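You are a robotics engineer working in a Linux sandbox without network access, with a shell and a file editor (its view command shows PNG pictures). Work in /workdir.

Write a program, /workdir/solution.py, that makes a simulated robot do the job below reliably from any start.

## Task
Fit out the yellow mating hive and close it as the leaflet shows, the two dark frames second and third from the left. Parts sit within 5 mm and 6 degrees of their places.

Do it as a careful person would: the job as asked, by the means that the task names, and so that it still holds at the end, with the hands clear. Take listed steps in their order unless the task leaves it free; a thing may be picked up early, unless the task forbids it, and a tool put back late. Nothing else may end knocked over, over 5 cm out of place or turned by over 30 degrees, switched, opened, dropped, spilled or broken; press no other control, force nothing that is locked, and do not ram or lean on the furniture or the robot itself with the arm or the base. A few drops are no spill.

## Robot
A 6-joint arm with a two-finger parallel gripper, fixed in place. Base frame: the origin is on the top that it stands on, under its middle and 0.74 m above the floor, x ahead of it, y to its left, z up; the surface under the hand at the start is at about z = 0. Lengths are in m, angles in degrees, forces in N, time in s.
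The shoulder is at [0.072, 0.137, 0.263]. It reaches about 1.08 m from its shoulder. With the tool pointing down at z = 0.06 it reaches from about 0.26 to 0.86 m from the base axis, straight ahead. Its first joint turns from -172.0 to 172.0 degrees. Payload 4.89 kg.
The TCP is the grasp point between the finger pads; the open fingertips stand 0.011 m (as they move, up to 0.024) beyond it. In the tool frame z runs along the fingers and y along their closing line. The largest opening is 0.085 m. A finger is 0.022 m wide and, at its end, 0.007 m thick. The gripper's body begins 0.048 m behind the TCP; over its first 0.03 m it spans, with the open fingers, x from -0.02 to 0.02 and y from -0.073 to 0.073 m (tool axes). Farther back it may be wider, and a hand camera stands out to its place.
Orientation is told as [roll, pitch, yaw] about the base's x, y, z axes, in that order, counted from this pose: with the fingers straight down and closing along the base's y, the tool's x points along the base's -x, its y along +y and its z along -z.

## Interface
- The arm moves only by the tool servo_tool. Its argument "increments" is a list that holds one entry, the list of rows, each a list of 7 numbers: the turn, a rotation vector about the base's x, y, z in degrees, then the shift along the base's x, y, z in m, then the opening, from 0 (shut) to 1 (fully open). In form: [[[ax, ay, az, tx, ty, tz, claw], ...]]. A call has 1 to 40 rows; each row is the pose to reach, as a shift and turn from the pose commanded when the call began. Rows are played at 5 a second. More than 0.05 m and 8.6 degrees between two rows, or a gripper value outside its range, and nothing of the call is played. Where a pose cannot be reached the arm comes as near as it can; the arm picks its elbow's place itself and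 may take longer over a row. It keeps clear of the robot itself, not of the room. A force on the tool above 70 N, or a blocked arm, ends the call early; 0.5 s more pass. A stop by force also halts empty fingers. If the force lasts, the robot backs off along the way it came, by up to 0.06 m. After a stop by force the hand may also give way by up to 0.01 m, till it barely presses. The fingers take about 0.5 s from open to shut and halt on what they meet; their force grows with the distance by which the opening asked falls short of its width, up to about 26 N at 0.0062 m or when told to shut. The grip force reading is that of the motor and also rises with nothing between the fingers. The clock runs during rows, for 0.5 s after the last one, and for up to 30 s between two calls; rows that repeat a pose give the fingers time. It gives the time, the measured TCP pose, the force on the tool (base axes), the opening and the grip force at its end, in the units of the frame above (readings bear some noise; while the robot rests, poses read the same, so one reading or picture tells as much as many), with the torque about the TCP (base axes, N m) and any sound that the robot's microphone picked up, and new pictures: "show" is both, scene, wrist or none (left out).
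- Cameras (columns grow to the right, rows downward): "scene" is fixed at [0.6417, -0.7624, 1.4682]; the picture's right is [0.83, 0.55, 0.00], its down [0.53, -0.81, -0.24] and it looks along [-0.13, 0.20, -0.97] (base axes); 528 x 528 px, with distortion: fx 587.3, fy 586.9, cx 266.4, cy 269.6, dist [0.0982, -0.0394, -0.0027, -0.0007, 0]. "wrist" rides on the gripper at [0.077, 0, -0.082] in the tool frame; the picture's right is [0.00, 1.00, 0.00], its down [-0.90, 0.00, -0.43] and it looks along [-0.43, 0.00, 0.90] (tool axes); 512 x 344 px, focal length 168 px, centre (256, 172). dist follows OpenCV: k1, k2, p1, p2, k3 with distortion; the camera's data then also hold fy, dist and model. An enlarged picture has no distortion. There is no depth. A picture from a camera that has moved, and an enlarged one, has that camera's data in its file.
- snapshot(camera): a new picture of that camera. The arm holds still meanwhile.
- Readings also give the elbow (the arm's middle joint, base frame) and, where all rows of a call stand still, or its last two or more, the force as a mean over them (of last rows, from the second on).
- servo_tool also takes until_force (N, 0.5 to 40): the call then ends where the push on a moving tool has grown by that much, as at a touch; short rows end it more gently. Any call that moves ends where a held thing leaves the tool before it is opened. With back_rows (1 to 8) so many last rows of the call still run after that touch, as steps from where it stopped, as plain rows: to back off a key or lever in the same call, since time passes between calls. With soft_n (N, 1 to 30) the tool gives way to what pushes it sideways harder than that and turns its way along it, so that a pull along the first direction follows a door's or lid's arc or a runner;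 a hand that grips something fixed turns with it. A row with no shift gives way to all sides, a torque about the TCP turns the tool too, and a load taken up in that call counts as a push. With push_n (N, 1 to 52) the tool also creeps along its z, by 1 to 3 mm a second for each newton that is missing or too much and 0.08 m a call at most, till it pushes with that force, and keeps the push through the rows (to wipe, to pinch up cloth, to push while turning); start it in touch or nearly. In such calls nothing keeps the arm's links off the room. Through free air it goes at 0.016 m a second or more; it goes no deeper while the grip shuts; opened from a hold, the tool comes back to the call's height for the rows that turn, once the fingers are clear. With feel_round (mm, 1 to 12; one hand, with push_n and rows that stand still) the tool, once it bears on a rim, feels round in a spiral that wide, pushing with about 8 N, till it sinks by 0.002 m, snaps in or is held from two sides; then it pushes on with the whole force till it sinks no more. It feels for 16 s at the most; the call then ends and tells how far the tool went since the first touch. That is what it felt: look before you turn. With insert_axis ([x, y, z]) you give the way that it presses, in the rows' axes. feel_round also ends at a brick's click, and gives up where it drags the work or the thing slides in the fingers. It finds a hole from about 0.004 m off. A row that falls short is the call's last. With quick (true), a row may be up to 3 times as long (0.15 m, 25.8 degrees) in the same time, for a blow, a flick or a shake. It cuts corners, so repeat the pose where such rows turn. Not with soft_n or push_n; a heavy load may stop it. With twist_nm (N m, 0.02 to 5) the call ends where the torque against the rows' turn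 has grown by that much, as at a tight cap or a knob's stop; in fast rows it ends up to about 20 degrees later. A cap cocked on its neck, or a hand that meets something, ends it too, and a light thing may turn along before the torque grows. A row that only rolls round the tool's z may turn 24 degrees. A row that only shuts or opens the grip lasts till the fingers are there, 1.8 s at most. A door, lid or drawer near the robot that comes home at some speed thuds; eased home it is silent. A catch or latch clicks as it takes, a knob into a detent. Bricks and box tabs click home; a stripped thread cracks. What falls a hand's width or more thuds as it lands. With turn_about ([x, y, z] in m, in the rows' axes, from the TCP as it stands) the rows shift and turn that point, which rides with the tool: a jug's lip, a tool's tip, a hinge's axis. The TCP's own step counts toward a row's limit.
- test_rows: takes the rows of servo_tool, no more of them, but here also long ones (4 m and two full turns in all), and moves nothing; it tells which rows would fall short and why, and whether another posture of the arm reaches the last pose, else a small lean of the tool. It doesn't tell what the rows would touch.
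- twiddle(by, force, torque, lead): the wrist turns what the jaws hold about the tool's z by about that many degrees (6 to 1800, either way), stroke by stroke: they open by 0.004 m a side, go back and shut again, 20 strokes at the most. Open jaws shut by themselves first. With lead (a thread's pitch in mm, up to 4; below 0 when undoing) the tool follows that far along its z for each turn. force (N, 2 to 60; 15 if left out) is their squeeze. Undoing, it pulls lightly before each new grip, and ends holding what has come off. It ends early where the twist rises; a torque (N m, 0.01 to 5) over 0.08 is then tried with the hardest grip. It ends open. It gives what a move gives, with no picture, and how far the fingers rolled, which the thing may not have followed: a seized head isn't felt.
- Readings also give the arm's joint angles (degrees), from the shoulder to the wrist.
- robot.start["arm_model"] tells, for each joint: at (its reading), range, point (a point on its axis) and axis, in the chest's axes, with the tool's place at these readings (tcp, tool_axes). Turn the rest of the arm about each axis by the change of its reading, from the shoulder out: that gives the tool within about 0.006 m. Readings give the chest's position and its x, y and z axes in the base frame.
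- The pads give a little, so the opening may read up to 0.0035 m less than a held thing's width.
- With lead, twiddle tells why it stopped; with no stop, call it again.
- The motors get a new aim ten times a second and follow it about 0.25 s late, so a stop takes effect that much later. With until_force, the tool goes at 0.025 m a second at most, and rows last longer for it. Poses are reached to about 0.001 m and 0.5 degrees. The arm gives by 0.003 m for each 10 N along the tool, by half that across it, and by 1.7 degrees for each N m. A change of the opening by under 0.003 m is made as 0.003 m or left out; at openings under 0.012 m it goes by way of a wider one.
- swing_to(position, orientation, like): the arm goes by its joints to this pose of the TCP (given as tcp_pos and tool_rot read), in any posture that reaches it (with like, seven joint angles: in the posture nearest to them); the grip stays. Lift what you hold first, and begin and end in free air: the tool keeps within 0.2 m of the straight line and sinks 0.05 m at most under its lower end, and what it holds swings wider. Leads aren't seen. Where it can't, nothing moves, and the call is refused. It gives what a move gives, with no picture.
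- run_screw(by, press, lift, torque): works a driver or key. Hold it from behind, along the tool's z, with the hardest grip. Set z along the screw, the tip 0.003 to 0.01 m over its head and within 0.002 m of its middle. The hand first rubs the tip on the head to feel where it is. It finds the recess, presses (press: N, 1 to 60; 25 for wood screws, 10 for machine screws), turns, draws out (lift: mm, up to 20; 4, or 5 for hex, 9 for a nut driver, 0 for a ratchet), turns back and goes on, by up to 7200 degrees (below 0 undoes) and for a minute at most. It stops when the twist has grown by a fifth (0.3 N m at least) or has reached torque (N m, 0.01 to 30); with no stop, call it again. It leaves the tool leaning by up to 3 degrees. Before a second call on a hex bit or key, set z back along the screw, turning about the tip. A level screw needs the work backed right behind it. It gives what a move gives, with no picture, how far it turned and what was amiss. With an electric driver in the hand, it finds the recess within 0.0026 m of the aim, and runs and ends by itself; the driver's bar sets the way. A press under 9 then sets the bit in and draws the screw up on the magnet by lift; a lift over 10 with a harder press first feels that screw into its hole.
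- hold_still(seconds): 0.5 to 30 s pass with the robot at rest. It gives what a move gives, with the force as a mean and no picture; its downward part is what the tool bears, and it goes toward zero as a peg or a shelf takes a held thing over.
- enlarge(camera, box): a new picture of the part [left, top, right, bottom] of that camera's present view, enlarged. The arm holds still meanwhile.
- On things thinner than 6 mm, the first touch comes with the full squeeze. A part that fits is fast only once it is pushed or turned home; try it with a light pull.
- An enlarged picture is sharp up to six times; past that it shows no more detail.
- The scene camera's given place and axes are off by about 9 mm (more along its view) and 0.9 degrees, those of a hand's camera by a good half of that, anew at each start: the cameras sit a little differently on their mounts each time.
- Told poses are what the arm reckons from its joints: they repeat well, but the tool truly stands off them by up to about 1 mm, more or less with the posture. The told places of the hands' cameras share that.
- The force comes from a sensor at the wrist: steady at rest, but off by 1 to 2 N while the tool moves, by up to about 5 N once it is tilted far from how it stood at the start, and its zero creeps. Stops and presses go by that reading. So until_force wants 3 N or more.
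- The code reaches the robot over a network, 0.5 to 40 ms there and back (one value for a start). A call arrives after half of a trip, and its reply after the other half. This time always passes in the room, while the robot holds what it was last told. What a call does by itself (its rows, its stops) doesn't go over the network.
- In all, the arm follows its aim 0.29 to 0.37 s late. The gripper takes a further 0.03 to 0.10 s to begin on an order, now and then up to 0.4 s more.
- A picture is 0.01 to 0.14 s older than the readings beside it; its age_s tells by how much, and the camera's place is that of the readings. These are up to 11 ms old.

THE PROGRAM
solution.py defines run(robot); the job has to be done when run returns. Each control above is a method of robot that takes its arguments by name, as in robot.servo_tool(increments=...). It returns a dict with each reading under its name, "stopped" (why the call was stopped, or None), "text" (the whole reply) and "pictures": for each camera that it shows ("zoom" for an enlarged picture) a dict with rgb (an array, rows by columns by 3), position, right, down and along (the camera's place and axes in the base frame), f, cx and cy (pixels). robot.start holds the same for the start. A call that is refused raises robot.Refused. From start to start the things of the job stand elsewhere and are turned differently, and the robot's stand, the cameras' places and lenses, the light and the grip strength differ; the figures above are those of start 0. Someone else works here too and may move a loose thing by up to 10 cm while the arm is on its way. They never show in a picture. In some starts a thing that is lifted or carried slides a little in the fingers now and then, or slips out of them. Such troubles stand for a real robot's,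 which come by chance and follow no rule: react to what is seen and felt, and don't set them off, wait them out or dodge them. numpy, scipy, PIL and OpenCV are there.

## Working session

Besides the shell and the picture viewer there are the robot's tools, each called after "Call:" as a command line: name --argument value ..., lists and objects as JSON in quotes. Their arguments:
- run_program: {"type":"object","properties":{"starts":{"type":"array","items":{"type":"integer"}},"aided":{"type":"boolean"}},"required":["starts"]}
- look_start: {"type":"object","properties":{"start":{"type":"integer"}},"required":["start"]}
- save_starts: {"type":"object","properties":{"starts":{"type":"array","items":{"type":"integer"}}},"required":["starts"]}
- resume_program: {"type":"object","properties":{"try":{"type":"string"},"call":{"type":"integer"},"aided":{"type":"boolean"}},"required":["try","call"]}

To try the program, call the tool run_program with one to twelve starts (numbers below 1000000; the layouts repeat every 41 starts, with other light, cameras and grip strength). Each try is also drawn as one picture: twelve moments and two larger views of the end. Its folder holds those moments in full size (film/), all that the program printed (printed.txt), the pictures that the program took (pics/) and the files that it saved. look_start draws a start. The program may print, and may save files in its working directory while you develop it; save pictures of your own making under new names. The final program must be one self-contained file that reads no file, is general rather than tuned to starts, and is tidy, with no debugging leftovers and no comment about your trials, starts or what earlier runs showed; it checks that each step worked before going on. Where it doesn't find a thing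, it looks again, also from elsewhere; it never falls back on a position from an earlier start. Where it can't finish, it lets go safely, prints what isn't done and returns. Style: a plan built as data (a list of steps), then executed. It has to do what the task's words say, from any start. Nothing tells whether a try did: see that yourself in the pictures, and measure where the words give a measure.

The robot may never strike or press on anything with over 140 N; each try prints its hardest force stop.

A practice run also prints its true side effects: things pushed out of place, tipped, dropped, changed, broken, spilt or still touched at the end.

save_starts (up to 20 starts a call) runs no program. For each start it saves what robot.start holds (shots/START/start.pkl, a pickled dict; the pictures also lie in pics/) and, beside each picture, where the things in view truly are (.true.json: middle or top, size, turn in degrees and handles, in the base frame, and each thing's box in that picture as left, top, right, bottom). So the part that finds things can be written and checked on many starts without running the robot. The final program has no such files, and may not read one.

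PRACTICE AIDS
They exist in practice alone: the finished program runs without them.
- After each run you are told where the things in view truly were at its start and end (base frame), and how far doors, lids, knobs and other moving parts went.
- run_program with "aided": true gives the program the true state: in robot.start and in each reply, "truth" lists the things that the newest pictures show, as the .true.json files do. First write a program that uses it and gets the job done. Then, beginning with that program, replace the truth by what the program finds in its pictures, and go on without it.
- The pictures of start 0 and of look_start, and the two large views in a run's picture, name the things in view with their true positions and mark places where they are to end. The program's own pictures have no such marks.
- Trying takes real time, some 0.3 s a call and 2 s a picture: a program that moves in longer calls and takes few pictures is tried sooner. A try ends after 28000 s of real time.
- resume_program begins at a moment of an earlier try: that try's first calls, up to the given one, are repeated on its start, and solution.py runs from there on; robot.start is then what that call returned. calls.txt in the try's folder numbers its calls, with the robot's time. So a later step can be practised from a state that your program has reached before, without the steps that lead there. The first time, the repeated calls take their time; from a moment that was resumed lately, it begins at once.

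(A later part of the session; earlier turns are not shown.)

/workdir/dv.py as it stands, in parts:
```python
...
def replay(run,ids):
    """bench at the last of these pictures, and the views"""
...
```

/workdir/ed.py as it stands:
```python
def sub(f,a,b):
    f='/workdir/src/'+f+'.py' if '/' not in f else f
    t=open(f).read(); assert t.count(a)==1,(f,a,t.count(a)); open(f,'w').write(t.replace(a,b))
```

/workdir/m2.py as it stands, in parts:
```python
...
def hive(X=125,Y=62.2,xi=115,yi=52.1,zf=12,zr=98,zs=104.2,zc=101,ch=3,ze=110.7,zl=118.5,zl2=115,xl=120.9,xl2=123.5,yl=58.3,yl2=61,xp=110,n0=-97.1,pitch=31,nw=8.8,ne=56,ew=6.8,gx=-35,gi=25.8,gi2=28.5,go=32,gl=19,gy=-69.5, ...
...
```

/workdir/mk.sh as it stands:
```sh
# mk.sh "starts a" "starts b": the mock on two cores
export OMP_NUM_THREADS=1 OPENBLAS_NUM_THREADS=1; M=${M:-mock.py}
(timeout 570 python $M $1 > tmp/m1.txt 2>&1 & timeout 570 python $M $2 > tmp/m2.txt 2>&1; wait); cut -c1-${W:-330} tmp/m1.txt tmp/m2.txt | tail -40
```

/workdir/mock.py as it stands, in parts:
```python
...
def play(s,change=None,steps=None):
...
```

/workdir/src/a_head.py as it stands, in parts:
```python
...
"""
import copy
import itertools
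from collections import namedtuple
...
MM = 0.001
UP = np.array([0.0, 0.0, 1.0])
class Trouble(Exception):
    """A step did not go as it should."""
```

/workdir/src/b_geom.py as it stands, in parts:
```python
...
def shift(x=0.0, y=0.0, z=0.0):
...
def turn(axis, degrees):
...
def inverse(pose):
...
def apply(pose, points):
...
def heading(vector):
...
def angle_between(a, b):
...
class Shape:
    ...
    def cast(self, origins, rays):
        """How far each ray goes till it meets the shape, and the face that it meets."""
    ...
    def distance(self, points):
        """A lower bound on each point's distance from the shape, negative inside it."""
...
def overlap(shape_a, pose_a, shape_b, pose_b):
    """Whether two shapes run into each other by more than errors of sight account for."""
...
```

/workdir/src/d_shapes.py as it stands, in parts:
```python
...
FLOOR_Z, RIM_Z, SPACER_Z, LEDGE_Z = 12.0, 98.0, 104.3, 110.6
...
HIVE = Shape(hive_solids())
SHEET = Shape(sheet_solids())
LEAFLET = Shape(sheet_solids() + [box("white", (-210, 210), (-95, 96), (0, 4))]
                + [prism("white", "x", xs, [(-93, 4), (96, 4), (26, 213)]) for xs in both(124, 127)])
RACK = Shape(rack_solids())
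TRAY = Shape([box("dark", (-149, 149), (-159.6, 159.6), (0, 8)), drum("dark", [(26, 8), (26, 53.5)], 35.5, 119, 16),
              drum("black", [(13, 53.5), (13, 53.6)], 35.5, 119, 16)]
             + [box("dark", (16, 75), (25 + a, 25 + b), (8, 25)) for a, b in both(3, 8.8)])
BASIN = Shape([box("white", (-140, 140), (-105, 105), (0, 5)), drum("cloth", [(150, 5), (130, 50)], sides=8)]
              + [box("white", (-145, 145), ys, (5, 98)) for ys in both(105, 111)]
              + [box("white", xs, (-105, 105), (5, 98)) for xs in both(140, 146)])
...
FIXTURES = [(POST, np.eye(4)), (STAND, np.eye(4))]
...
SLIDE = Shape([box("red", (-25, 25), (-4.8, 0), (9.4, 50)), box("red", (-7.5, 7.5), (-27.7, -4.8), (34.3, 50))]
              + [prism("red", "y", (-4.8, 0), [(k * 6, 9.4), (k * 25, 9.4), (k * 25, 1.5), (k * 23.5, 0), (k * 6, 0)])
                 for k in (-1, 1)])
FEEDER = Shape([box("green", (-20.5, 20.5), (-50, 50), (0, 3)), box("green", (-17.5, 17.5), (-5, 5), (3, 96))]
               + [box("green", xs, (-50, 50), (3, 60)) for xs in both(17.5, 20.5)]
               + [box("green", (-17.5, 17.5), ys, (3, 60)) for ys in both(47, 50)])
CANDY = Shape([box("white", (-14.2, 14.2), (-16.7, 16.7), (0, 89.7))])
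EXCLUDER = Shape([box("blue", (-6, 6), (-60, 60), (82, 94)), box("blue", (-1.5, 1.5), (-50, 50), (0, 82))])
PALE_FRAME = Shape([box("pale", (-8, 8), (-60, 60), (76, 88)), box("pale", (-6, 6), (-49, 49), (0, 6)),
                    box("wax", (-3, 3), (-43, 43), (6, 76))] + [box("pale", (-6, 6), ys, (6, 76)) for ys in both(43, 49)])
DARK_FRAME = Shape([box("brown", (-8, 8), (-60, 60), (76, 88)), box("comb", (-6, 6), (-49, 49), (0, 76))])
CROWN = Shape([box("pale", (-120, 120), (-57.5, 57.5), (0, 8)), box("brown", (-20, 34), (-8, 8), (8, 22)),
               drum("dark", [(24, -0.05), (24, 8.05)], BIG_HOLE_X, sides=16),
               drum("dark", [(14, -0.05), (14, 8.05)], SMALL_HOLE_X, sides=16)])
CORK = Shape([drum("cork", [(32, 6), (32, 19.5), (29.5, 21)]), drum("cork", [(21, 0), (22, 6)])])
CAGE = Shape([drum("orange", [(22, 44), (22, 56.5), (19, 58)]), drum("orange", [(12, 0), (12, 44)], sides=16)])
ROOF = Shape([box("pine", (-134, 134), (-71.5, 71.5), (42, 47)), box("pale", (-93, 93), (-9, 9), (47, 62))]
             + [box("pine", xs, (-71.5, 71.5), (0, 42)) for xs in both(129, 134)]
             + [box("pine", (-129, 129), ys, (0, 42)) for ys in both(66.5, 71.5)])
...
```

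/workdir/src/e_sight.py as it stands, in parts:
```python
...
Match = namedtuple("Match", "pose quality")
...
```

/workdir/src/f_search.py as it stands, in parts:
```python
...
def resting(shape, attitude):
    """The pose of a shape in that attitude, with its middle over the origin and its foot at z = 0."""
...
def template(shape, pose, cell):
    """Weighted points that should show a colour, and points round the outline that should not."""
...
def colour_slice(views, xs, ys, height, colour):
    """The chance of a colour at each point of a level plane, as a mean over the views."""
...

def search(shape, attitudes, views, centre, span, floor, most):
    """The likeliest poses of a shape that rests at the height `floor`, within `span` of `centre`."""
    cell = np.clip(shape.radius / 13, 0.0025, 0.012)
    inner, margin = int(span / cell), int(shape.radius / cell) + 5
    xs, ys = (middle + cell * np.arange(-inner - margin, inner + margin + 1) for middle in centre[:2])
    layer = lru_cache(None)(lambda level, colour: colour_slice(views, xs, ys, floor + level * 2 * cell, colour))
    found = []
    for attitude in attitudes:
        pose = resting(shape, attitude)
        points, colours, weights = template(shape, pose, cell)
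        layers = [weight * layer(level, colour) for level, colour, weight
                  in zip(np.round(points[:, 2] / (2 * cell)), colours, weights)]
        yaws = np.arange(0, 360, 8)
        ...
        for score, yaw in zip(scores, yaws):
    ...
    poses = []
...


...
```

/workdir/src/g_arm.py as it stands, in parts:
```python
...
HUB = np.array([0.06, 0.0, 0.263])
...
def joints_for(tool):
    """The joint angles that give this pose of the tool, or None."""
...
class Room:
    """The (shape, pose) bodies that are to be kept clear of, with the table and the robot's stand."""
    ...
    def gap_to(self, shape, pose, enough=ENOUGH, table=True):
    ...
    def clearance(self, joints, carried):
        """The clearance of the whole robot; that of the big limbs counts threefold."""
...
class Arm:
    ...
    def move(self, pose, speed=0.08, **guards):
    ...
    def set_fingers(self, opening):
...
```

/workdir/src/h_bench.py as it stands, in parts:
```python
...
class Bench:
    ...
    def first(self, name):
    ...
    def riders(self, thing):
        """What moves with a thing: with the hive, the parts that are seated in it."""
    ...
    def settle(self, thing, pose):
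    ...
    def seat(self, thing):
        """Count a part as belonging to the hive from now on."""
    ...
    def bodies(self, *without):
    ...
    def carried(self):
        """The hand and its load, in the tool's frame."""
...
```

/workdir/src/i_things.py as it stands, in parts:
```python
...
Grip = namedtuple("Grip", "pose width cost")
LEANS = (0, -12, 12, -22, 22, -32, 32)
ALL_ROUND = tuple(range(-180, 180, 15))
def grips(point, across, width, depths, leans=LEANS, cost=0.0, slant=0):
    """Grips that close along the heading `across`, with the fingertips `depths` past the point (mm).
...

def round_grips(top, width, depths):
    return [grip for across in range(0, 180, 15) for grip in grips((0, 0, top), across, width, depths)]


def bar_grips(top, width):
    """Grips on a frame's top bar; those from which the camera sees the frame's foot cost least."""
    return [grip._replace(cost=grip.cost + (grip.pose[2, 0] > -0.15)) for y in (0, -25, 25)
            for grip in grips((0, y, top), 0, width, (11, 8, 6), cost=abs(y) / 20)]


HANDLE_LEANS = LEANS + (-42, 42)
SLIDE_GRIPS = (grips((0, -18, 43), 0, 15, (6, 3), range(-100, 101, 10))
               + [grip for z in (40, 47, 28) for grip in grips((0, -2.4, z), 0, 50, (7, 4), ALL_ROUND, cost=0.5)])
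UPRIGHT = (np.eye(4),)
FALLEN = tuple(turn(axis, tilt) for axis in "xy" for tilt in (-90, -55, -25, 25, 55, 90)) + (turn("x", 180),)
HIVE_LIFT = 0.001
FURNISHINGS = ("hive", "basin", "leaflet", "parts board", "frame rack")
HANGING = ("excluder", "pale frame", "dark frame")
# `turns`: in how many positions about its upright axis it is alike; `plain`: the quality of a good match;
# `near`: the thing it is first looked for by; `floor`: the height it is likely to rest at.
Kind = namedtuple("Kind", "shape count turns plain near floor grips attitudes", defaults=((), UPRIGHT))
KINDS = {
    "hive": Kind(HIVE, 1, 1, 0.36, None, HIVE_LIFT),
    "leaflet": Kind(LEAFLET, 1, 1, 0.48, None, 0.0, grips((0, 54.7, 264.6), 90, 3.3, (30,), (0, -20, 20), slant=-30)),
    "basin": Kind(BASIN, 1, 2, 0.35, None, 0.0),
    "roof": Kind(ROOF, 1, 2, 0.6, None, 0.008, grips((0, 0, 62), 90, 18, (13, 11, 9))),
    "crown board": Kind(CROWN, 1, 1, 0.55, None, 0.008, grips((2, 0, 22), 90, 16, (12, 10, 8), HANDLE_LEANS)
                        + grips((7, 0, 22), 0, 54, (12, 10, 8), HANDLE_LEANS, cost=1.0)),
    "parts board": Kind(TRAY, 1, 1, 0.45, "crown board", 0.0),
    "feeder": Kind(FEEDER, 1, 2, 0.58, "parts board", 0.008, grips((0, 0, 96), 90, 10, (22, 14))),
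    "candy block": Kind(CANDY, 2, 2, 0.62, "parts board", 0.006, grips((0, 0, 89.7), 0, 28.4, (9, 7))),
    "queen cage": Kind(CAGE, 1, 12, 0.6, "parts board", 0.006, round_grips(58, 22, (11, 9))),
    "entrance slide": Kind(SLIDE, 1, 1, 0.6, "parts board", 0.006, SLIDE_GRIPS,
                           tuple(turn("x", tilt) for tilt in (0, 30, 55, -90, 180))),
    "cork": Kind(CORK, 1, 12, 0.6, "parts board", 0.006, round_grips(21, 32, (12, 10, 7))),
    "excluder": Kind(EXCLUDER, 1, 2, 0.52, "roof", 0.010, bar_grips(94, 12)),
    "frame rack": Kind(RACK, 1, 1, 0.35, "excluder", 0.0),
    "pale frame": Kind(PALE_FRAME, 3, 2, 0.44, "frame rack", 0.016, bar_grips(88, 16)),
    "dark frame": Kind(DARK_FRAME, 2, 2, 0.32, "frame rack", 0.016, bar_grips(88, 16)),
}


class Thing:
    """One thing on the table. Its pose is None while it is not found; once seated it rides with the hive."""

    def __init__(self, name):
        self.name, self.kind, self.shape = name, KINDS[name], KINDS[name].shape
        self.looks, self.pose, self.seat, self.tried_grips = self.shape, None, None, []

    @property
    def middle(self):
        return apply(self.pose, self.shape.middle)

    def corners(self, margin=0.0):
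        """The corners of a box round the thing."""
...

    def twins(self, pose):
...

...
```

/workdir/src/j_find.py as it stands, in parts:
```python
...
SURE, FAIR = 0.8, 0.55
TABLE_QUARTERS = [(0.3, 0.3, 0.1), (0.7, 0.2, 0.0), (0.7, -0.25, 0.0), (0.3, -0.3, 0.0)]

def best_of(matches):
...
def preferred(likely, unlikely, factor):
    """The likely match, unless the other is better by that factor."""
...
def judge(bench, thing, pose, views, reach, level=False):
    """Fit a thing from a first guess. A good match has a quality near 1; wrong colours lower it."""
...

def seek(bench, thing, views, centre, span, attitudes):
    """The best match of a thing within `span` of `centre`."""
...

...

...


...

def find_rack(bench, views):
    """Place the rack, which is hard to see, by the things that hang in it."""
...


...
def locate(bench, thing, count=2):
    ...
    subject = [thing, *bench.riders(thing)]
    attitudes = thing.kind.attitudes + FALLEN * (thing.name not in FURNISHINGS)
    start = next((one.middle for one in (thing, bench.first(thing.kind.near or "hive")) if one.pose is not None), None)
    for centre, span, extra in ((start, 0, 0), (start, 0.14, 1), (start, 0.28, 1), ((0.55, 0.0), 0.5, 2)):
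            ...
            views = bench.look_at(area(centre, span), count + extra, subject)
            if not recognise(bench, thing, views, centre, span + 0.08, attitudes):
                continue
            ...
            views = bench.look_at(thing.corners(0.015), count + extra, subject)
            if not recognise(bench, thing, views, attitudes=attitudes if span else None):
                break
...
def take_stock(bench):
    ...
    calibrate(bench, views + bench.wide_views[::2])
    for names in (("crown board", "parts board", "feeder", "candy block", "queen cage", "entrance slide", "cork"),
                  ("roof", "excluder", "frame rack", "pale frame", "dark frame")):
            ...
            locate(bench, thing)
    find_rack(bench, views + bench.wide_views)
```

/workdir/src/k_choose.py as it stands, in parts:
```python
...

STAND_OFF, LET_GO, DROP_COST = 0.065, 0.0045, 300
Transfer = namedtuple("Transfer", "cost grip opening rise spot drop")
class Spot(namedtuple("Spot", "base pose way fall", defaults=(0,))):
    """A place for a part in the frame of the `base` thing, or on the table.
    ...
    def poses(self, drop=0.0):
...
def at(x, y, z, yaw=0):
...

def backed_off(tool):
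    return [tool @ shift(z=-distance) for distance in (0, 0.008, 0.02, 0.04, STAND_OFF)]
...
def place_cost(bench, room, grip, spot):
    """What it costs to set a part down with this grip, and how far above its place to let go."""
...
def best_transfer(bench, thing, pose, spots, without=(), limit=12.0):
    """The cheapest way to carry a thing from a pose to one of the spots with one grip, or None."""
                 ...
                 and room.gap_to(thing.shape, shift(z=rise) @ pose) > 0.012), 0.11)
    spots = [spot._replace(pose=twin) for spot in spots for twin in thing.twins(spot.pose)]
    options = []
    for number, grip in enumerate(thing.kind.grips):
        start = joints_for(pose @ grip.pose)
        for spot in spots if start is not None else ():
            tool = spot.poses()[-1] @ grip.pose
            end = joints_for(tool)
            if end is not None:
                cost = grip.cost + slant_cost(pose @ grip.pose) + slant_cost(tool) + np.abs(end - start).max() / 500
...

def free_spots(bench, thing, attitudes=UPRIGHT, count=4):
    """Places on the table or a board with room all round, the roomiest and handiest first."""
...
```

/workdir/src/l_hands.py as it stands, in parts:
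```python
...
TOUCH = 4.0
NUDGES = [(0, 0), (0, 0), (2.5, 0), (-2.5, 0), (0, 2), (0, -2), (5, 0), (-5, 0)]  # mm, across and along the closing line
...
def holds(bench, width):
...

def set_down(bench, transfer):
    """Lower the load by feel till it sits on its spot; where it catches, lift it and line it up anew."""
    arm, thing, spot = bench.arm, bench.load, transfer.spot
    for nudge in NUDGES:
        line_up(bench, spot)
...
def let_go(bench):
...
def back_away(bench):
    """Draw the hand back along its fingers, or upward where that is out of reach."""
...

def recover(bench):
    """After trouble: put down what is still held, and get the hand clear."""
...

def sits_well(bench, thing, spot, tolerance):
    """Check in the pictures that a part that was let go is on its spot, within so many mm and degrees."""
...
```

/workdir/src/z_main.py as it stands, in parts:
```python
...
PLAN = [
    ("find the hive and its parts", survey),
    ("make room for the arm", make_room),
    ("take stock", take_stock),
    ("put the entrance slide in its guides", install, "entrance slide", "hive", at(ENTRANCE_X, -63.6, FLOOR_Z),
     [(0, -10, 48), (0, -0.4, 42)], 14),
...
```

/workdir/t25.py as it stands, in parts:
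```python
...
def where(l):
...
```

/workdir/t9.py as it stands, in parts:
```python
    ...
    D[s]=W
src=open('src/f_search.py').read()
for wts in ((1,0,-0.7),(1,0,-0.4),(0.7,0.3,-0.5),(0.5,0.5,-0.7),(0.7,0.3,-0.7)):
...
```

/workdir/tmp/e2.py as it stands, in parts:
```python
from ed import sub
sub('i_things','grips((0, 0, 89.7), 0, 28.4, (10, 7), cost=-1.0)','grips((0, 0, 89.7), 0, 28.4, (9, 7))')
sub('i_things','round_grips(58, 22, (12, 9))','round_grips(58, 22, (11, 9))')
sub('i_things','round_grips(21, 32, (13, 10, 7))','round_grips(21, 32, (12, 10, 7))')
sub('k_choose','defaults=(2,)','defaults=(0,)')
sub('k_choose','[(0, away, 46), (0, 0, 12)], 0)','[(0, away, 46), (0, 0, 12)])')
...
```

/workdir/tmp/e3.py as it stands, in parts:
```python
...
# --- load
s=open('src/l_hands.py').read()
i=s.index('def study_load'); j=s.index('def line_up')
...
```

```bash
cd /workdir && cp -r src tmp/src_before_rescue && cat > tmp/e4.py <<'EOF'
from ed import sub
# ---- kinds
sub('i_things','''def round_grips(top, width, depths):
    return [grip for across in range(0, 180, 15) for grip in grips((0, 0, top), across, width, depths)]
''','''def rescue_grips(points, across, width, depths):
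    """Grips from all round, for a part that has fallen over."""
    return [grip for point in points for grip in grips(point, across, width, depths, ALL_ROUND, cost=1.5)]


def round_grips(top, width, depths):
    return ([grip for across in range(0, 180, 15) for grip in grips((0, 0, top), across, width, depths)]
            + rescue_grips([(0, 0, top - 7)], 0, width, (8, 4)))
''')
sub('i_things','''def bar_grips(top, width):
    """Grips on a frame's top bar; those from which the camera sees the frame's foot cost least."""
    return [grip._replace(cost=grip.cost + (grip.pose[2, 0] > -0.15)) for y in (0, -25, 25)
            for grip in grips((0, y, top), 0, width, (11, 8, 6), cost=abs(y) / 20)]
''','''def frame_grips(top, bar, body):
    """Grips on the top bar, best where the camera sees the frame's foot; else on the rim, or on a lug if it lies flat."""
    on_bar = [grip._replace(cost=grip.cost + (grip.pose[2, 0] > -0.15)) for y in (0, -25, 25)
              for grip in grips((0, y, top), 0, bar, (11, 8, 6), cost=abs(y) / 20)]
    on_rim = (rescue_grips([(0, y, top - 6) for y in (-50, 0, 50)], 0, bar, (6,))
              + rescue_grips([(0, -44, 40), (0, 44, 40), (0, -44, 4), (0, 0, 4), (0, 44, 4)], 0, body, (6,)))
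    on_lug = [grip._replace(pose=shift(z=(top - 6) * MM) @ turn("y", side) @ grip.pose) for side in (-90, 90) for y in (-63, 63)
              for grip in grips((0, y, bar / 2), 0, 12, (bar - 3, bar - 6), (0, -15, 15, -30, 30), cost=1.0)]
    return on_bar + on_rim + on_lug


def turns_about(point, *turns):
    centre = shift(*np.multiply(point, MM))
    return tuple(centre @ one @ inverse(centre) for one in turns)
''')
sub('i_things','''UPRIGHT = (np.eye(4),)
''','''FEEDER_GRIPS = (grips((0, 0, 96), 90, 10, (22, 14)) + rescue_grips([(0, 0, 82)], 90, 10, (10, 4))
                + rescue_grips([(0, y, 45) for y in (-35, 0, 35)], 0, 41, (10,)))
CANDY_GRIPS = (grips((0, 0, 89.7), 0, 28.4, (9, 7)) + rescue_grips([(0, 0, 72), (0, 0, 45)], 0, 28.4, (6, 0))
               + rescue_grips([(0, 0, 72), (0, 0, 45)], 90, 33.4, (6, 0)))
UPRIGHT, ON_SIDE, ON_FACE = (np.eye(4),), (turn("y", 90),), (turn("x", 90),)
BACK_TO_FRONT = (turn("z", 180),)
FRAME_MIRRORS = turns_about((0, 0, 44), *(turn("x", angle) for angle in (90, 180, 270)))
SLIDE_MIRRORS = turns_about((0, -2.4, 25), *(turn("y", 90 * k) @ turn("z", 180 * (k // 4)) for k in range(1, 8)))
CANDY_FLIP, = turns_about((0, 0, 44.85), turn("x", 180))
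''')
sub('i_things','''# `near`: the thing it is first looked for by; `floor`: the height it is likely to rest at.
Kind = namedtuple("Kind", "shape count turns plain near floor grips attitudes", defaults=((), UPRIGHT))''',
'''# `near`: the thing it is first looked for by; `floor`: the height it is likely to rest at;
# `mirrors`: turns that it looks much the same after; `lying`: how it can be laid down; `attitudes`: how it may be found.
Kind = namedtuple("Kind", "shape count turns plain near floor grips mirrors lying attitudes",
                  defaults=((), (), UPRIGHT, UPRIGHT))''')
import re
s=open('src/i_things.py').read()
a=s.index('KINDS = {'); b=s.index('class Thing')
s=s[:a]+'''KINDS = {
    "hive": Kind(HIVE, 1, 1, 0.36, None, HIVE_LIFT, (), BACK_TO_FRONT),
    "leaflet": Kind(LEAFLET, 1, 1, 0.48, None, 0.0, grips((0, 54.7, 264.6), 90, 3.3, (30,), (0, -20, 20), slant=-30),
                    BACK_TO_FRONT),
    "basin": Kind(BASIN, 1, 2, 0.35, None, 0.0),
    "roof": Kind(ROOF, 1, 2, 0.6, None, 0.008, grips((0, 0, 62), 90, 18, (13, 11, 9))),
    "crown board": Kind(CROWN, 1, 1, 0.55, None, 0.008, CROWN_GRIPS, BACK_TO_FRONT),
    "parts board": Kind(TRAY, 1, 1, 0.45, "crown board", 0.0, (), BACK_TO_FRONT),
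    "feeder": Kind(FEEDER, 1, 2, 0.58, "parts board", 0.008, FEEDER_GRIPS, (), ON_SIDE),
    "candy block": Kind(CANDY, 2, 2, 0.62, "parts board", 0.006, CANDY_GRIPS, (turn("z", 90),), ON_SIDE + ON_FACE),
    "queen cage": Kind(CAGE, 1, 12, 0.6, "parts board", 0.006, round_grips(58, 22, (11, 9)),
                       turns_about((0, 0, 29), turn("x", 180)), ON_FACE),
    "entrance slide": Kind(SLIDE, 1, 1, 0.6, "parts board", 0.006, SLIDE_GRIPS, SLIDE_MIRRORS,
                           (turn("x", 56), turn("x", -90)), tuple(turn("x", tilt) for tilt in (0, 30, 55, -90, 180))),
    "cork": Kind(CORK, 1, 12, 0.6, "parts board", 0.006, round_grips(21, 32, (12, 10, 7)),
                 turns_about((0, 0, 13.5), turn("x", 180)), ON_FACE),
    "excluder": Kind(EXCLUDER, 1, 2, 0.52, "roof", 0.010, frame_grips(94, 12, 3), FRAME_MIRRORS, ON_SIDE),
    "frame rack": Kind(RACK, 1, 1, 0.35, "excluder", 0.0),
    "pale frame": Kind(PALE_FRAME, 3, 2, 0.44, "frame rack", 0.016, frame_grips(88, 16, 12), FRAME_MIRRORS, ON_SIDE),
    "dark frame": Kind(DARK_FRAME, 2, 2, 0.32, "frame rack", 0.016, frame_grips(88, 16, 12), FRAME_MIRRORS, ON_SIDE),
}


'''+s[b:]
s=s.replace('''HANDLE_LEANS = LEANS + (-42, 42)
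''','''CROWN_GRIPS = (grips((2, 0, 22), 90, 16, (12, 10, 8), LEANS + (-42, 42))
               + grips((7, 0, 22), 0, 54, (12, 10, 8), LEANS + (-42, 42), cost=1.0))
''')
open('src/i_things.py','w').write(s)
sub('i_things','''    def corners(self, margin=0.0):''','''    @property
    def tilt(self):
        return angle_between(self.pose[:3, 2], UP)

    def corners(self, margin=0.0):''')

# ---- search at several heights
sub('f_search','''def search(shape, attitudes, views, centre, span, floor, most):
    """The likeliest poses of a shape that rests at the height `floor`, within `span` of `centre`."""''',
'''def search(shape, attitudes, views, centre, span, floors, most):
    """The likeliest poses of a shape that rests at one of the heights `floors`, within `span` of `centre`."""''')
sub('f_search','''colour_slice(views, xs, ys, floor + level * 2 * cell, colour))
    found = []
    for attitude in attitudes:
        pose = resting(shape, attitude)
        points, colours, weights = template(shape, pose, cell)
        layers = [weight * layer(level, colour) for level, colour, weight
                  in zip(np.round(points[:, 2] / (2 * cell)), colours, weights)]''','''colour_slice(views, xs, ys, floors[0] + level * 2 * cell, colour))
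    stances = [resting(shape, attitude) for attitude in attitudes]
    templates = [(pose, *template(shape, pose, cell)) for pose in stances]
    found = []
    for (pose, points, colours, weights), floor in itertools.product(templates, floors):
        layers = [weight * layer(level, colour) for level, colour, weight
                  in zip(np.round((points[:, 2] + floor - floors[0]) / (2 * cell)), colours, weights)]''')
s=open('src/j_find.py').read()
a=s.index('def seek(bench'); b=s.index('def find_rack')
s=s[:a]+'''def seek(bench, thing, views, centre, span, fallen):
    """The best match of a thing within `span` of `centre`; if `fallen`, in any attitude and on top of others too."""
    kind, filled = thing.kind, bench.riders(thing)
    attitudes, floors = kind.attitudes + FALLEN * fallen, (kind.floor,) + LEDGES * (fallen and span < 0.4)
    most = 4 + 2 * kind.count + len(attitudes) + 3 * (len(floors) - 1) + 4 * (span > 0.4)
    guesses = [guess for shape in [thing.looks] + [SHEET] * (thing is bench.leaflet)
               for guess in search(shape, attitudes, views, centre, span, floors, most)
               if not filled or angle_between(guess[:3, 0], thing.pose[:3, 0]) < 90]
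    solid = [body for body in bench.bodies(thing) if thing is not bench.hive and body[0] not in (TRAY, RACK, CROWN)]

    def trial(guess):
        pose, quality = judge(bench, thing, guess, views, np.clip(thing.shape.radius / 8, 0.006, 0.02))
        return Match(pose, min(quality, 1) * 0.4 if any(overlap(thing.shape, pose, *body) for body in solid) else quality)

    matches = sorted(map(trial, guesses), key=lambda match: -match.quality)
    mirrors = UPRIGHT + kind.mirrors * (not filled and (fallen or kind.turns == 1))
    return best_of(matches + [trial(match.pose @ mirror) for match in matches[:2 + fallen] for mirror in mirrors])


def recognise(bench, thing, views, centre=None, span=0.13, fallen=False):
    """Find a thing in the views, where it was or within `span` of `centre`. Tells whether it was found."""
    if not views:
        return False
    match = best_of([] if thing.pose is None else [judge(bench, thing, thing.pose, views, 0.005)])
    for anyhow in (False, True)[:1 + fallen]:
        if match.quality < SURE:
            other = seek(bench, thing, views, thing.middle if centre is None else centre, span, anyhow)
            match = preferred(match, other, 1.15 if match.quality > FAIR else 1)
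    if match.quality < FAIR:
        return False
    tilt = angle_between(match.pose[:3, 2], UP)
    if tilt > 8 and len(views) > 1:
        match = best_of([match] + [judge(bench, thing, match.pose @ mirror, views, 0.004) for mirror in thing.kind.mirrors])
    elif 0.3 < tilt < 8 and thing.shape is not SLIDE:
        match = preferred(judge(bench, thing, match.pose, views, 0.004, level=True), match, 1.15)
    bench.settle(thing, handiest(thing, match.pose) if tilt > 30 else match.pose)
    return True


def handiest(thing, pose):
    """Of the poses that a fallen part looks the same in, the one that its grips are laid out for."""
    if thing.kind.turns > 2:
        return pose @ turn("z", heading(pose[2, :2]) - 90)
    if thing.shape is CANDY:
        foot = (pose if thing.pose is None else thing.pose)[:3, 3]
        return min(pose, pose @ CANDY_FLIP, key=lambda twin: np.linalg.norm(twin[:3, 3] - foot) + 3 * twin[2, 3])
    return pose


'''+s[b:]
open('src/j_find.py','w').write(s)
sub('j_find','''TABLE_QUARTERS =''','''LEDGES = (0.04, 0.07, 0.1, 0.125)
TABLE_QUARTERS =''')
sub('j_find','''    attitudes = thing.kind.attitudes + FALLEN * (thing.name not in FURNISHINGS)
''','''    fallen = thing.name not in FURNISHINGS
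''')
sub('j_find','centre, span + 0.08, attitudes):','centre, span + 0.08, fallen):')
sub('j_find','views, attitudes=attitudes if span else None):','views, fallen=fallen and span > 0):')
EOF
PYTHONPATH=. python tmp/e4.py && cat lib.py && cat > t36.py <<'EOF'
from dv import *
b,V=replay('020_start18',[22,23,24]); t=b.first('entrance slide'); print(t.tilt)
tr=V[-1].truth['entrance slide'][0]; print(tr)
b2,_=replay('020_start18',[25]); p=b2.first('entrance slide').pose
for sub in ([0,1,2],[0,1],[1,2],[1]):
    print(sub,[round(judge(b,t,p@m,[V[i] for i in sub],0.004).quality,2) for m in UPRIGHT+t.kind.mirrors])
t.pose=p; t0=time.time(); print(recognise(b,t,V),t.tilt,t.middle-tr['centre'],t.pose[2,:3],time.time()-t0)
EOF
python t36.py
```

```text
# dev: load src modules into the caller's namespace
import glob,os
def load(g,upto='z'):
    for f in sorted(glob.glob('/workdir/src/*.py')):
        if os.path.basename(f)[0]<=upto: exec(compile(open(f).read(),f,'exec'),g)
53.27499180250194
{'name': 'entrance slide', 'centre': [0.786, 0.294, 0.014], 'size': [0.05, 0.028, 0.05], 'yaw': 57.0, 'tilt': 54, 'foot_top_z': [-0.012, 0.041], 'n': 62}
[0, 1, 2] [np.float64(1.21), np.float64(0.95), np.float64(0.93), np.float64(0.93), np.float64(1.29), np.float64(1.0), np.float64(1.08), np.float64(1.01)]
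[0, 1] [np.float64(1.26), np.float64(0.99), np.float64(0.98), np.float64(0.83), np.float64(1.31), np.float64(1.02), np.float64(1.12), np.float64(1.06)]
[1, 2] [np.float64(1.26), np.float64(0.98), np.float64(1.02), np.float64(1.03), np.float64(1.32), np.float64(1.08), np.float64(1.14), np.float64(1.05)]
[1] [np.float64(1.37), np.float64(1.12), np.float64(1.18), np.float64(1.09), np.float64(1.41), np.float64(1.16), np.float64(1.21), np.float64(1.17)]
True 53.67963183549084 [0.    0.001 0.001] [0.006 0.806 0.592] 0.5992007255554199
```

```bash
cd /workdir && cat > tmp/e5.py <<'EOF'
from ed import sub
s=open('src/k_choose.py').read()
a=s.index('def free_spots'); 
s=s[:a]+'''def ground_heights(bodies, points):
    """The height of what lies topmost at each of the points (x, y)."""
    sky = np.column_stack([points, np.ones(len(points))])
    return np.max([np.zeros(len(sky))] + [1 - shape.cast(apply(inverse(pose), sky), np.tile(-pose[2, :3], (len(sky), 1)))[0]
                                          for shape, pose in bodies], axis=0)


def free_spots(bench, thing, attitudes=UPRIGHT, count=4):
    """Places on the table or a board with room all round, the roomiest and handiest first."""
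    bodies = bench.bodies(thing)
    table = Delaunay(np.vstack([apply(pose, shape.corners)[:, :2] for shape, pose in bodies]))
    grid = np.mgrid[-0.2:1.1:0.02, -0.8:0.8:0.02].transpose(1, 2, 0)
    heights = ground_heights(bodies + FIXTURES, grid.reshape(-1, 2)).reshape(grid.shape[:2])
    heights[table.find_simplex(grid) < 0] = 1
    stances = [resting(thing.shape, attitude) for attitude in attitudes]
    footprint = max(np.linalg.norm(apply(stance, thing.shape.corners)[:, :2], axis=1).max() for stance in stances)
    flat = sum(0.02 * distance_transform_edt(np.abs(heights - level) < 0.004) for level in (0.0, 0.008))
    room = 0.02 * distance_transform_edt(heights < 0.012)
    score = np.where(flat > footprint + 0.015, np.minimum(room - footprint, 0.08), -1)
    score = score - 0.1 * np.abs(np.linalg.norm(grid - HUB[:2], axis=2) - 0.55)
    yaws = range(0, 360 // thing.kind.turns if attitudes is UPRIGHT else 360, 45)
    spots = []
    for _ in range(count):
        i, j = np.unravel_index(score.argmax(), score.shape)
        if score[i, j] > -0.5:
            spots += [Spot(None, shift(*grid[i, j], heights[i, j]) @ turn("z", yaw) @ stance, [(0, 0, 25)], 2)
                      for stance in stances for yaw in yaws]
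        score[max(0, i - 4):i + 5, max(0, j - 4):j + 5] = -1
    return spots


def leaning_spots(bench, thing):
    """Places where a frame leans against the roof, which waits on the table till the end."""
    roof, room, spots = bench.first("roof").pose, Room(bench.bodies(thing)), []
    stance = turn("y", LEAN) @ shift(-thing.shape.solids[1][:, 0].max())
    for side, reach, offsets in ((90, 71.5, (0, -70, 70)), (-90, 71.5, (0, -70, 70)), (0, 134, (0,)), (180, 134, (0,))):
        for offset in offsets:
            edge = roof @ turn("z", side) @ at(-reach, offset, 47)
            edge = shift(*edge[:3, 3]) @ turn("z", heading(edge[:3, 0]))
            height = edge[2, 3] - ground_heights(room.bodies, apply(edge, [(-0.028, 0, 0)])[:, :2])[0]
            pose = edge @ shift(-height * np.tan(np.radians(LEAN)) - MM, 0, -height) @ stance
            if height > 0.035 and room.gap_to(thing.shape, edge @ at(-4, 0, 4) @ inverse(edge) @ pose) > 0.002:
                spots.append(Spot(None, pose, [(*(-12 * edge[:2, 0]), 30), (*(-2 * edge[:2, 0]), 8)], 2))
    return spots


def rests(bench, thing):
    """Places to set a part down at, in order to take it with another grip."""
    if thing.name in HANGING:
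        room = Room(bench.bodies(thing, bench.first("frame rack")))
        homes = [other.home for other in bench.things if other.name == thing.name and other.home is not None]
        return ([Spot(None, home, [(0, 0, 100)], 4) for home in homes if room.gap_to(thing.shape, home) > 0.004]
                + leaning_spots(bench, thing))
    if thing.shape is SLIDE:
        hooked_on_walls = [Spot(bench.hive, at(75, y, SPACER_Z - 34.3, yaw), [(0, away, 46), (0, 0, 12)])
                           for y, yaw, away in ((68.4, 0, 4), (-68.4, 180, -4), (46.1, 180, -4), (-46.1, 0, 4))]
        return hooked_on_walls + free_spots(bench, thing, thing.kind.lying[:1], 2)
    return free_spots(bench, thing)


def next_transfer(bench, thing, spot):
    """What to carry next, and how, to get the thing to the spot.

    That is the thing itself, straight there or by way of a rest; else what blocks it; else the thing to an open place.
    """
    best = best_transfer(bench, thing, thing.pose, [spot])
    cost = best.cost if best else 20
    for rest in rests(bench, thing) if cost > 7 else ():
        second = best_transfer(bench, thing, rest.poses()[-1], [spot], limit=min(10, cost - 2))
        first = second and best_transfer(bench, thing, thing.pose, [rest], limit=min(12, cost - second.cost - 1))
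        if first:
            best, cost = first, first.cost + second.cost
            if cost < 9:
                break
    if best:
        return thing, best
    places = thing.middle, spot.poses()[-1][:3, 3]
    loose = [other for other in bench.loose() if other is not thing]
    for other in sorted(loose, key=lambda other: other.shape.distance(apply(inverse(other.pose), places)).min())[:3]:
        if best_transfer(bench, thing, thing.pose, [spot, *rests(bench, thing)[:8]], [other]):
            aside = best_transfer(bench, other, other.pose, rests(bench, other))
            if aside:
                return other, aside
    best = best_transfer(bench, thing, thing.pose, free_spots(bench, thing, thing.kind.lying, 2))
    if best:
        return thing, best
    raise Trouble(f"no way was found to take the {thing.name}")
'''
open('src/k_choose.py','w').write(s)
sub('k_choose','STAND_OFF, LET_GO, DROP_COST = 0.065, 0.0045, 300','STAND_OFF, LET_GO, DROP_COST, LEAN = 0.065, 0.0045, 300, 26')
sub('k_choose','''        start = joints_for(pose @ grip.pose)
        for spot in spots if start is not None else ():
            tool = spot.poses()[-1] @ grip.pose
            end = joints_for(tool)
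''','''        start = joints_for(pose @ grip.pose) if points_down(pose, grip) else None
        for spot, goal in spots if start is not None else ():
            tool = goal @ grip.pose
            end = joints_for(tool) if points_down(goal, grip) else None
''')
sub('k_choose','''    spots = [spot._replace(pose=twin) for spot in spots for twin in thing.twins(spot.pose)]
''','''    spots = [spot._replace(pose=twin) for spot in spots for twin in thing.twins(spot.pose)]
    spots = [(spot, spot.poses()[-1]) for spot in spots]
''')
sub('k_choose','''def backed_off(tool):''','''def points_down(pose, grip):
    return pose[2, :3] @ grip.pose[:3, 2] < -0.05


def backed_off(tool):''')
sub('i_things','self.looks, self.pose, self.seat, self.tried_grips = self.shape, None, None, []','self.looks, self.pose, self.home, self.seat, self.tried_grips = self.shape, None, None, None, []')
sub('j_find','''    find_rack(bench, views + bench.wide_views)
''','''    find_rack(bench, views + bench.wide_views)
    for thing in bench.loose():
        thing.home = thing.pose
''')
s=open('src/l_hands.py').read()
a=s.index('def recover'); b=s.index('def sits_well')
s=s[:a]+'''def put_aside(bench):
    """Set the load down where it came from or at another safe place; failing that, lower it by feel where it is."""
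    arm, thing = bench.arm, bench.load
    room, grip = Room(bench.bodies()), Grip(inverse(bench.load_pose), bench.load_width, 0)
    spots = [Spot(None, thing.pose, [(0, 0, 100)])] + rests(bench, thing) + free_spots(bench, thing, thing.kind.lying, 2)
    rated = ((spot, *place_cost(bench, room, grip, spot)) for spot in spots)
    for spot, cost, drop in itertools.islice((option for option in rated if option[1] < 6), 3):
        with contextlib.suppress(Trouble):
            return set_down(bench, Transfer(cost, grip, None, None, spot, drop), NUDGES[:2])
        if not holds(bench, bench.load_width):
            return None
    arm.move(shift(z=-apply(arm.pose @ bench.load_pose, thing.shape.corners)[:, 2].min()) @ arm.pose, 0.015, until_force=TOUCH)
    return let_go(bench)


def recover(bench):
    """After trouble: put down what is still held, note where it fell if it is not, and get the hand clear."""
    arm = bench.arm
    if bench.load is not None and holds(bench, bench.load_width):
        put_aside(bench)
    if bench.load is not None:
        thing, pose = bench.load, arm.pose @ bench.load_pose
        thing.pose, bench.load = shift(z=thing.kind.floor - apply(pose, thing.shape.corners)[:, 2].min()) @ pose, None
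    elif arm.opening < arm.width:
        arm.set_fingers(arm.width + LET_GO)
    if Room(bench.bodies()).clearance(arm.joints, bench.carried()) < 0.02:
        back_away(bench)


'''+s[b:]
open('src/l_hands.py','w').write(s)
sub('l_hands','def set_down(bench, transfer):','def set_down(bench, transfer, nudges=NUDGES):')
sub('l_hands','for nudge in NUDGES:','for nudge in nudges:')
sub('a_head','import copy\n','import contextlib\nimport copy\n')
EOF
PYTHONPATH=. python tmp/e5.py && cat mock.py
```

```text
# mock.py N...: the whole program on a kinematic stand-in, with sight replaced by the truth
from dv import *
import dv
G=dv.__dict__; import builtins; print=builtins.print
KNOWN={10:(302,313,46),13:(316,329,43),15:(287,359,41),24:(300,397,45),4:(310,320,44),22:(295,265,45)}
class Mock:
    class Refused(Exception): pass
    def __init__(s,st): s.start=st; s.q=np.delete(st['joint angles'],2); s.T=Arm(s).pose; s.w=0.085; s.t=0; s.hold=0; s.n=0; s.pics=0; s.top=0; s.bench=None
    def reply(s):
        return {'tcp_pos':s.T[:3,3].copy(),'tool_rot':Rotation.from_matrix((s.T@DOWN)[:3,:3]).as_euler('xyz',degrees=True),'grip_width':s.w,'joint angles':np.insert(s.q,2,0),'stopped':None,'text':'','ft_force':np.zeros(3),'torque':np.zeros(3)}
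    def servo_tool(s,increments,**g):
        R=np.array(increments[0]); assert 1<=len(R)<=40; T0=s.T; s.n+=1
        for r in R:
            T=T0.copy(); T[:3,:3]=Rotation.from_rotvec(r[:3],degrees=True).as_matrix()@T0[:3,:3]; T[:3,3]+=r[3:6]
            assert np.linalg.norm((T-s.T)[:3,3])<=0.05 and np.linalg.norm(rotation_between(s.T,T))<=8.6,'row too long'
            q=joints_for(T)
            if q is None: print('[unreachable row]',end='')
            elif s.q[4]>0:
                if np.abs(q-s.q).max()>25: print('[jump %.0f]'%np.abs(q-s.q).max(),end='')
                s.q=q
            s.T=T; s.t+=0.2
            b=s.bench
            if b and b.load: s.top=max(s.top,apply(T@b.load_pose,b.load.shape.corners)[:,2].min())
        s.w=max(R[-1,6]*0.085,s.hold if R[-1,6]==0 else 0); s.t+=0.5
        return s.reply()
    def swing_to(s,position,orientation,like): s.q=np.delete(like,2); s.T=tool_pose(s.q); return s.reply()
    def snapshot(s,**k):
        E=s.T@CAMERA_IN_TOOL; s.pics+=1; p=dict(rgb=np.zeros((344,512,3),np.uint8),f=168,cx=256,cy=172,position=E[:3,3],right=E[:3,0],down=E[:3,1],along=E[:3,2])
        return dict(pictures=dict(wrist=p,zoom=p))
    enlarge=snapshot
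O={k:G[k] for k in('set_down','take','let_go','next_transfer','carry_leaflet')}
def play(s,change=None,steps=None):
    tb=truth_bench(s); rb=Mock(pickle.load(open(f'shots/{s}/start.pkl','rb'))); b=rb.bench=Bench(rb); t0=time.time()
    for n,T in pickle.load(open('tmp/furn.pkl','rb'))[s].items(): tb.first(n).pose=shift(*T[:2,3])@turn('z',heading(T[:3,0]))
    rack=tb.first('frame rack'); ex=tb.first('excluder').pose; H=[t.middle for t in tb.known() if t.name in HANGING]
    rack.pose=shift(*np.mean(H,0)[:2])@turn('z',heading(ex[:3,0]))
    if apply(inverse(rack.pose),tb.first('roof').middle)[1]>0: rack.pose=rack.pose@turn('z',180)
    TR={t:u.pose for t,u in zip(b.things,tb.things)}
    if change: change(b,TR)
    def rec(bench,thing,views,*a,**k):
        if TR[thing] is None or not views: return False
        bench.settle(thing,TR[thing]); return True
    def take(bench,thing,tr): rb.hold=tr.grip.width; rb.top=0; O['take'](bench,thing,tr)
    def let_go(bench):
        th=bench.load; O['let_go'](bench); TR[th]=th.pose
        if rb.top>0.2: print('[high %.0f]'%(rb.top*1e3),end='')
    def sd(bench,tr):
        th=bench.load; O['set_down'](bench,tr); TR[th]=th.pose
    def nt(bench,thing,spot):
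        t=time.time(); c,tr=O['next_transfer'](bench,thing,spot); sl=lambda T:angle_between(T[:3,2],(0,0,-1))
        if tr.drop or tr.cost>3 or tr.spot.way is not spot.way or time.time()-t>8: print('%s%s %.1f(%d,%d,o%d%s)%s'%(c.name[:3],'' if tr.spot.way is spot.way else '*' if tr.spot.base else '#',tr.cost,sl(c.pose@tr.grip.pose),sl(tr.spot.poses()[-1]@tr.grip.pose),(tr.opening-tr.grip.width)*500+.5,',d%d'%(tr.drop*1e3) if tr.drop else '','%.0fs'%(time.time()-t) if time.time()-t>8 else ''),end=' ',flush=True)
        return c,tr
    def cl(bench,target):
        rb.hold=0.003; T=bench.leaflet.pose; TR[bench.leaflet]=target; d=inverse(T)@target; print('L(%.0f,%.0f,%.0f)'%(*d[:2,3]*1e3,heading(d[:3,0])),end=' '); O['carry_leaflet'](bench,target)
    G.update(set_down=sd,print=lambda *a,**k:print(*[str(x)[:70] for x in a],end='|'),recognise=rec,take=take,let_go=let_go,next_transfer=nt,carry_leaflet=cl,study_load=lambda *a:0,calibrate=lambda *a:0,find_rack=lambda bench,v:rec(bench,bench.first('frame rack'),[1]),
             judge=lambda bench,thing,pose,*a:Match(nearest_twin(thing,TR[thing],pose),1.0))
    Camera.balance=lambda *a:0
    print(s,end=': ',flush=True)
    ok=execute(b,PLAN if steps is None else steps(b,TR)); ok2=execute(b,TIDY_UP)
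    print('OK' if ok and ok2 else 'FAIL','robot %.0fs calls %d pics %d cpu %.0fs'%(rb.t,rb.n,rb.pics,time.time()-t0),flush=True)
if __name__=='__main__':
    for s in map(int,sys.argv[1:]): play(s)
```

```bash
cd /workdir && cat > mock2.py <<'EOF'
# mock2.py seed...: one part lies fallen somewhere between its home and the hive
from mock import *
import mock
STEP={'entrance slide':3,'feeder':4,'candy block':5,'excluder':7,'dark frame':8,'pale frame':10,'cork':14,'queen cage':15}
def one(seed,name):
    rng=np.random.default_rng(seed); s=int(rng.choice([2,3,4,5,6,7,10,11,12,13,14,15,0,8]))
    def steps(b,TR):
        def prepare(b):
            for st in PLAN[3:STEP[name]]:
                t=[t for t in b.things if t.name==st[2] and t.seat is None][0]; t.pose=TR[t]=b.first(st[3]).pose@st[4]; b.seat(t)
            t=[t for t in b.things if t.name==name and t.seat is None][0]
            room=Room(b.bodies(t))
            atts=list(t.kind.lying)+([turn('x',180)] if name in('cork','queen cage','entrance slide') else [])+([turn('y',90)] if 'slide' in name else [])
            for _ in range(500):
                k=rng.integers(len(atts)); p=(t.middle+rng.uniform()*(b.hive.middle-t.middle))[:2]+rng.normal(0,0.04,2)
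                z=ground_heights(room.bodies,[p])[0]
                P=shift(*p,z+0.0002)@turn('z',rng.uniform(0,360))@resting(t.shape,atts[k])
                if z<0.014 and room.gap_to(t.shape,P)>0: break
            t.pose=TR[t]=handiest(t,P); print(name,'att',k,'at',(p*1e3).round(),'z %.0f'%(z*1e3),end=' ')
            for o in b.things:
                if o.name==name and o is not t and o.seat is None: o.seat=np.eye(4)
        return PLAN[:3]+[('prep',prepare),PLAN[STEP[name]]]
    play(s,None,steps)
for a in sys.argv[1:]:
    one(int(a),list(STEP)[int(a)%8])
EOF
M=mock2.py W=300 bash mk.sh "0 1 2 3 4 5 6 7" "8 9 10 11 12 13 14 15"
```

```text
15: entrance slide att 3 at [675.  -9.] z 12 Trying again: no way was found to take the entrance slide.|Trying again: no way was found to take the entrance slide.|Stopped: no way was found to take the entrance slide. Not done: put th|FAIL robot 124s calls 40 pics 33 cpu 126s
10: L(0,0,-12) feeder att 0 at [666. 189.] z 8 fee 4.2(29,59,o12) [high 237]OK robot 142s calls 46 pics 28 cpu 4s
15: candy block att 1 at [708.  87.] z 12 Trying again: no way was found to take the candy block.|Trying again: no way was found to take the candy block.|Stopped: no way was found to take the candy block. Not done: put a can|FAIL robot 113s calls 35 pics 30 cpu 126s
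15: excluder att 0 at [ 367. -152.] z 8 Trying again: no way was found to take the excluder.|Trying again: no way was found to take the excluder.|Stopped: no way was found to take the excluder. Not done: hang the exc|FAIL robot 138s calls 42 pics 36 cpu 18s
14: L(0,0,-16) dark frame att 0 at [438.  30.] z 0 dar# 5.8(29,67,o7) OK robot 185s calls 58 pics 32 cpu 5s
13: pale frame att 0 at [ 333. -253.] z 8 Trying again: no way was found to take the pale frame.|Trying again: no way was found to take the pale frame.|Stopped: no way was found to take the pale frame. Not done: hang a pal|FAIL robot 118s calls 35 pics 30 cpu 59s
10: L(0,0,-12) cork att 1 at [663. 210.] z 8 Trying again: no way was found to take the cork.|Trying again: no way was found to take the cork.|Stopped: no way was found to take the cork. Not done: put the cork in |FAIL robot 154s calls 50 pics 38 cpu 26s
8: L(0,0,-24) queen cage att 0 at [ 862. -320.] z 8 que# 6.1(29,59,o7) [high 463][high 312]L(0,0,24) OK robot 223s calls 74 pics 36 cpu 7s
14: L(0,0,-16) entrance slide att 3 at [669. 137.] z 0 Trying again: no way was found to take the entrance slide.|Trying again: no way was found to take the entrance slide.|Stopped: no way was found to take the entrance slide. Not done: put th|FAIL robot 176s calls 57 pics 41 cpu 107s
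7: L(0,0,-8) feeder att 0 at [719. 199.] z 8 fee# 2.2(14,14,o7) fee 4.4(29,59,o7) OK robot 181s calls 60 pics 32 cpu 8s
14: L(0,0,-16) candy block att 1 at [665. 204.] z 8 can# 1.8(0,0,o7)34s can# 4.5(30,59,o7) can 4.4(11,11,o12,d6) OK robot 210s calls 71 pics 36 cpu 44s
3: L(0,0,-16) excluder att 0 at [ 337. -206.] z 8 Trying again: no way was found to take the excluder.|Trying again: no way was found to take the excluder.|Stopped: no way was found to take the excluder. Not done: hang the exc|FAIL robot 159s calls 51 pics 38 cpu 20s
12: L(0,0,-4) dark frame att 0 at [ 521. -110.] z 0 Trying again: no way was found to take the dark frame.|Trying again: no way was found to take the dark frame.|Stopped: no way was found to take the dark frame. Not done: hang a dar|FAIL robot 142s calls 51 pics 38 cpu 13s
0: L(0,0,-12) pale frame att 0 at [  93. -308.] z 8 Trying again: no way was found to take the pale frame.|Trying again: no way was found to take the pale frame.|Stopped: no way was found to take the pale frame. Not done: hang a pal|FAIL robot 129s calls 43 pics 32 cpu 51s
4: L(0,0,-12) cork att 1 at [662. 154.] z 8 Trying again: no way was found to take the cork.|Trying again: no way was found to take the cork.|Stopped: no way was found to take the cork. Not done: put the cork in |FAIL robot 149s calls 50 pics 38 cpu 32s
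8: L(0,0,-24) queen cage att 0 at [ 634. -303.] z 8 Trying again: no way was found to take the queen cage.|Trying again: no way was found to take the queen cage.|Stopped: no way was found to take the queen cage. Not done: hang the q|L(0,0,24) FAIL robot 173s calls 59 pics 36 cpu 49s
```

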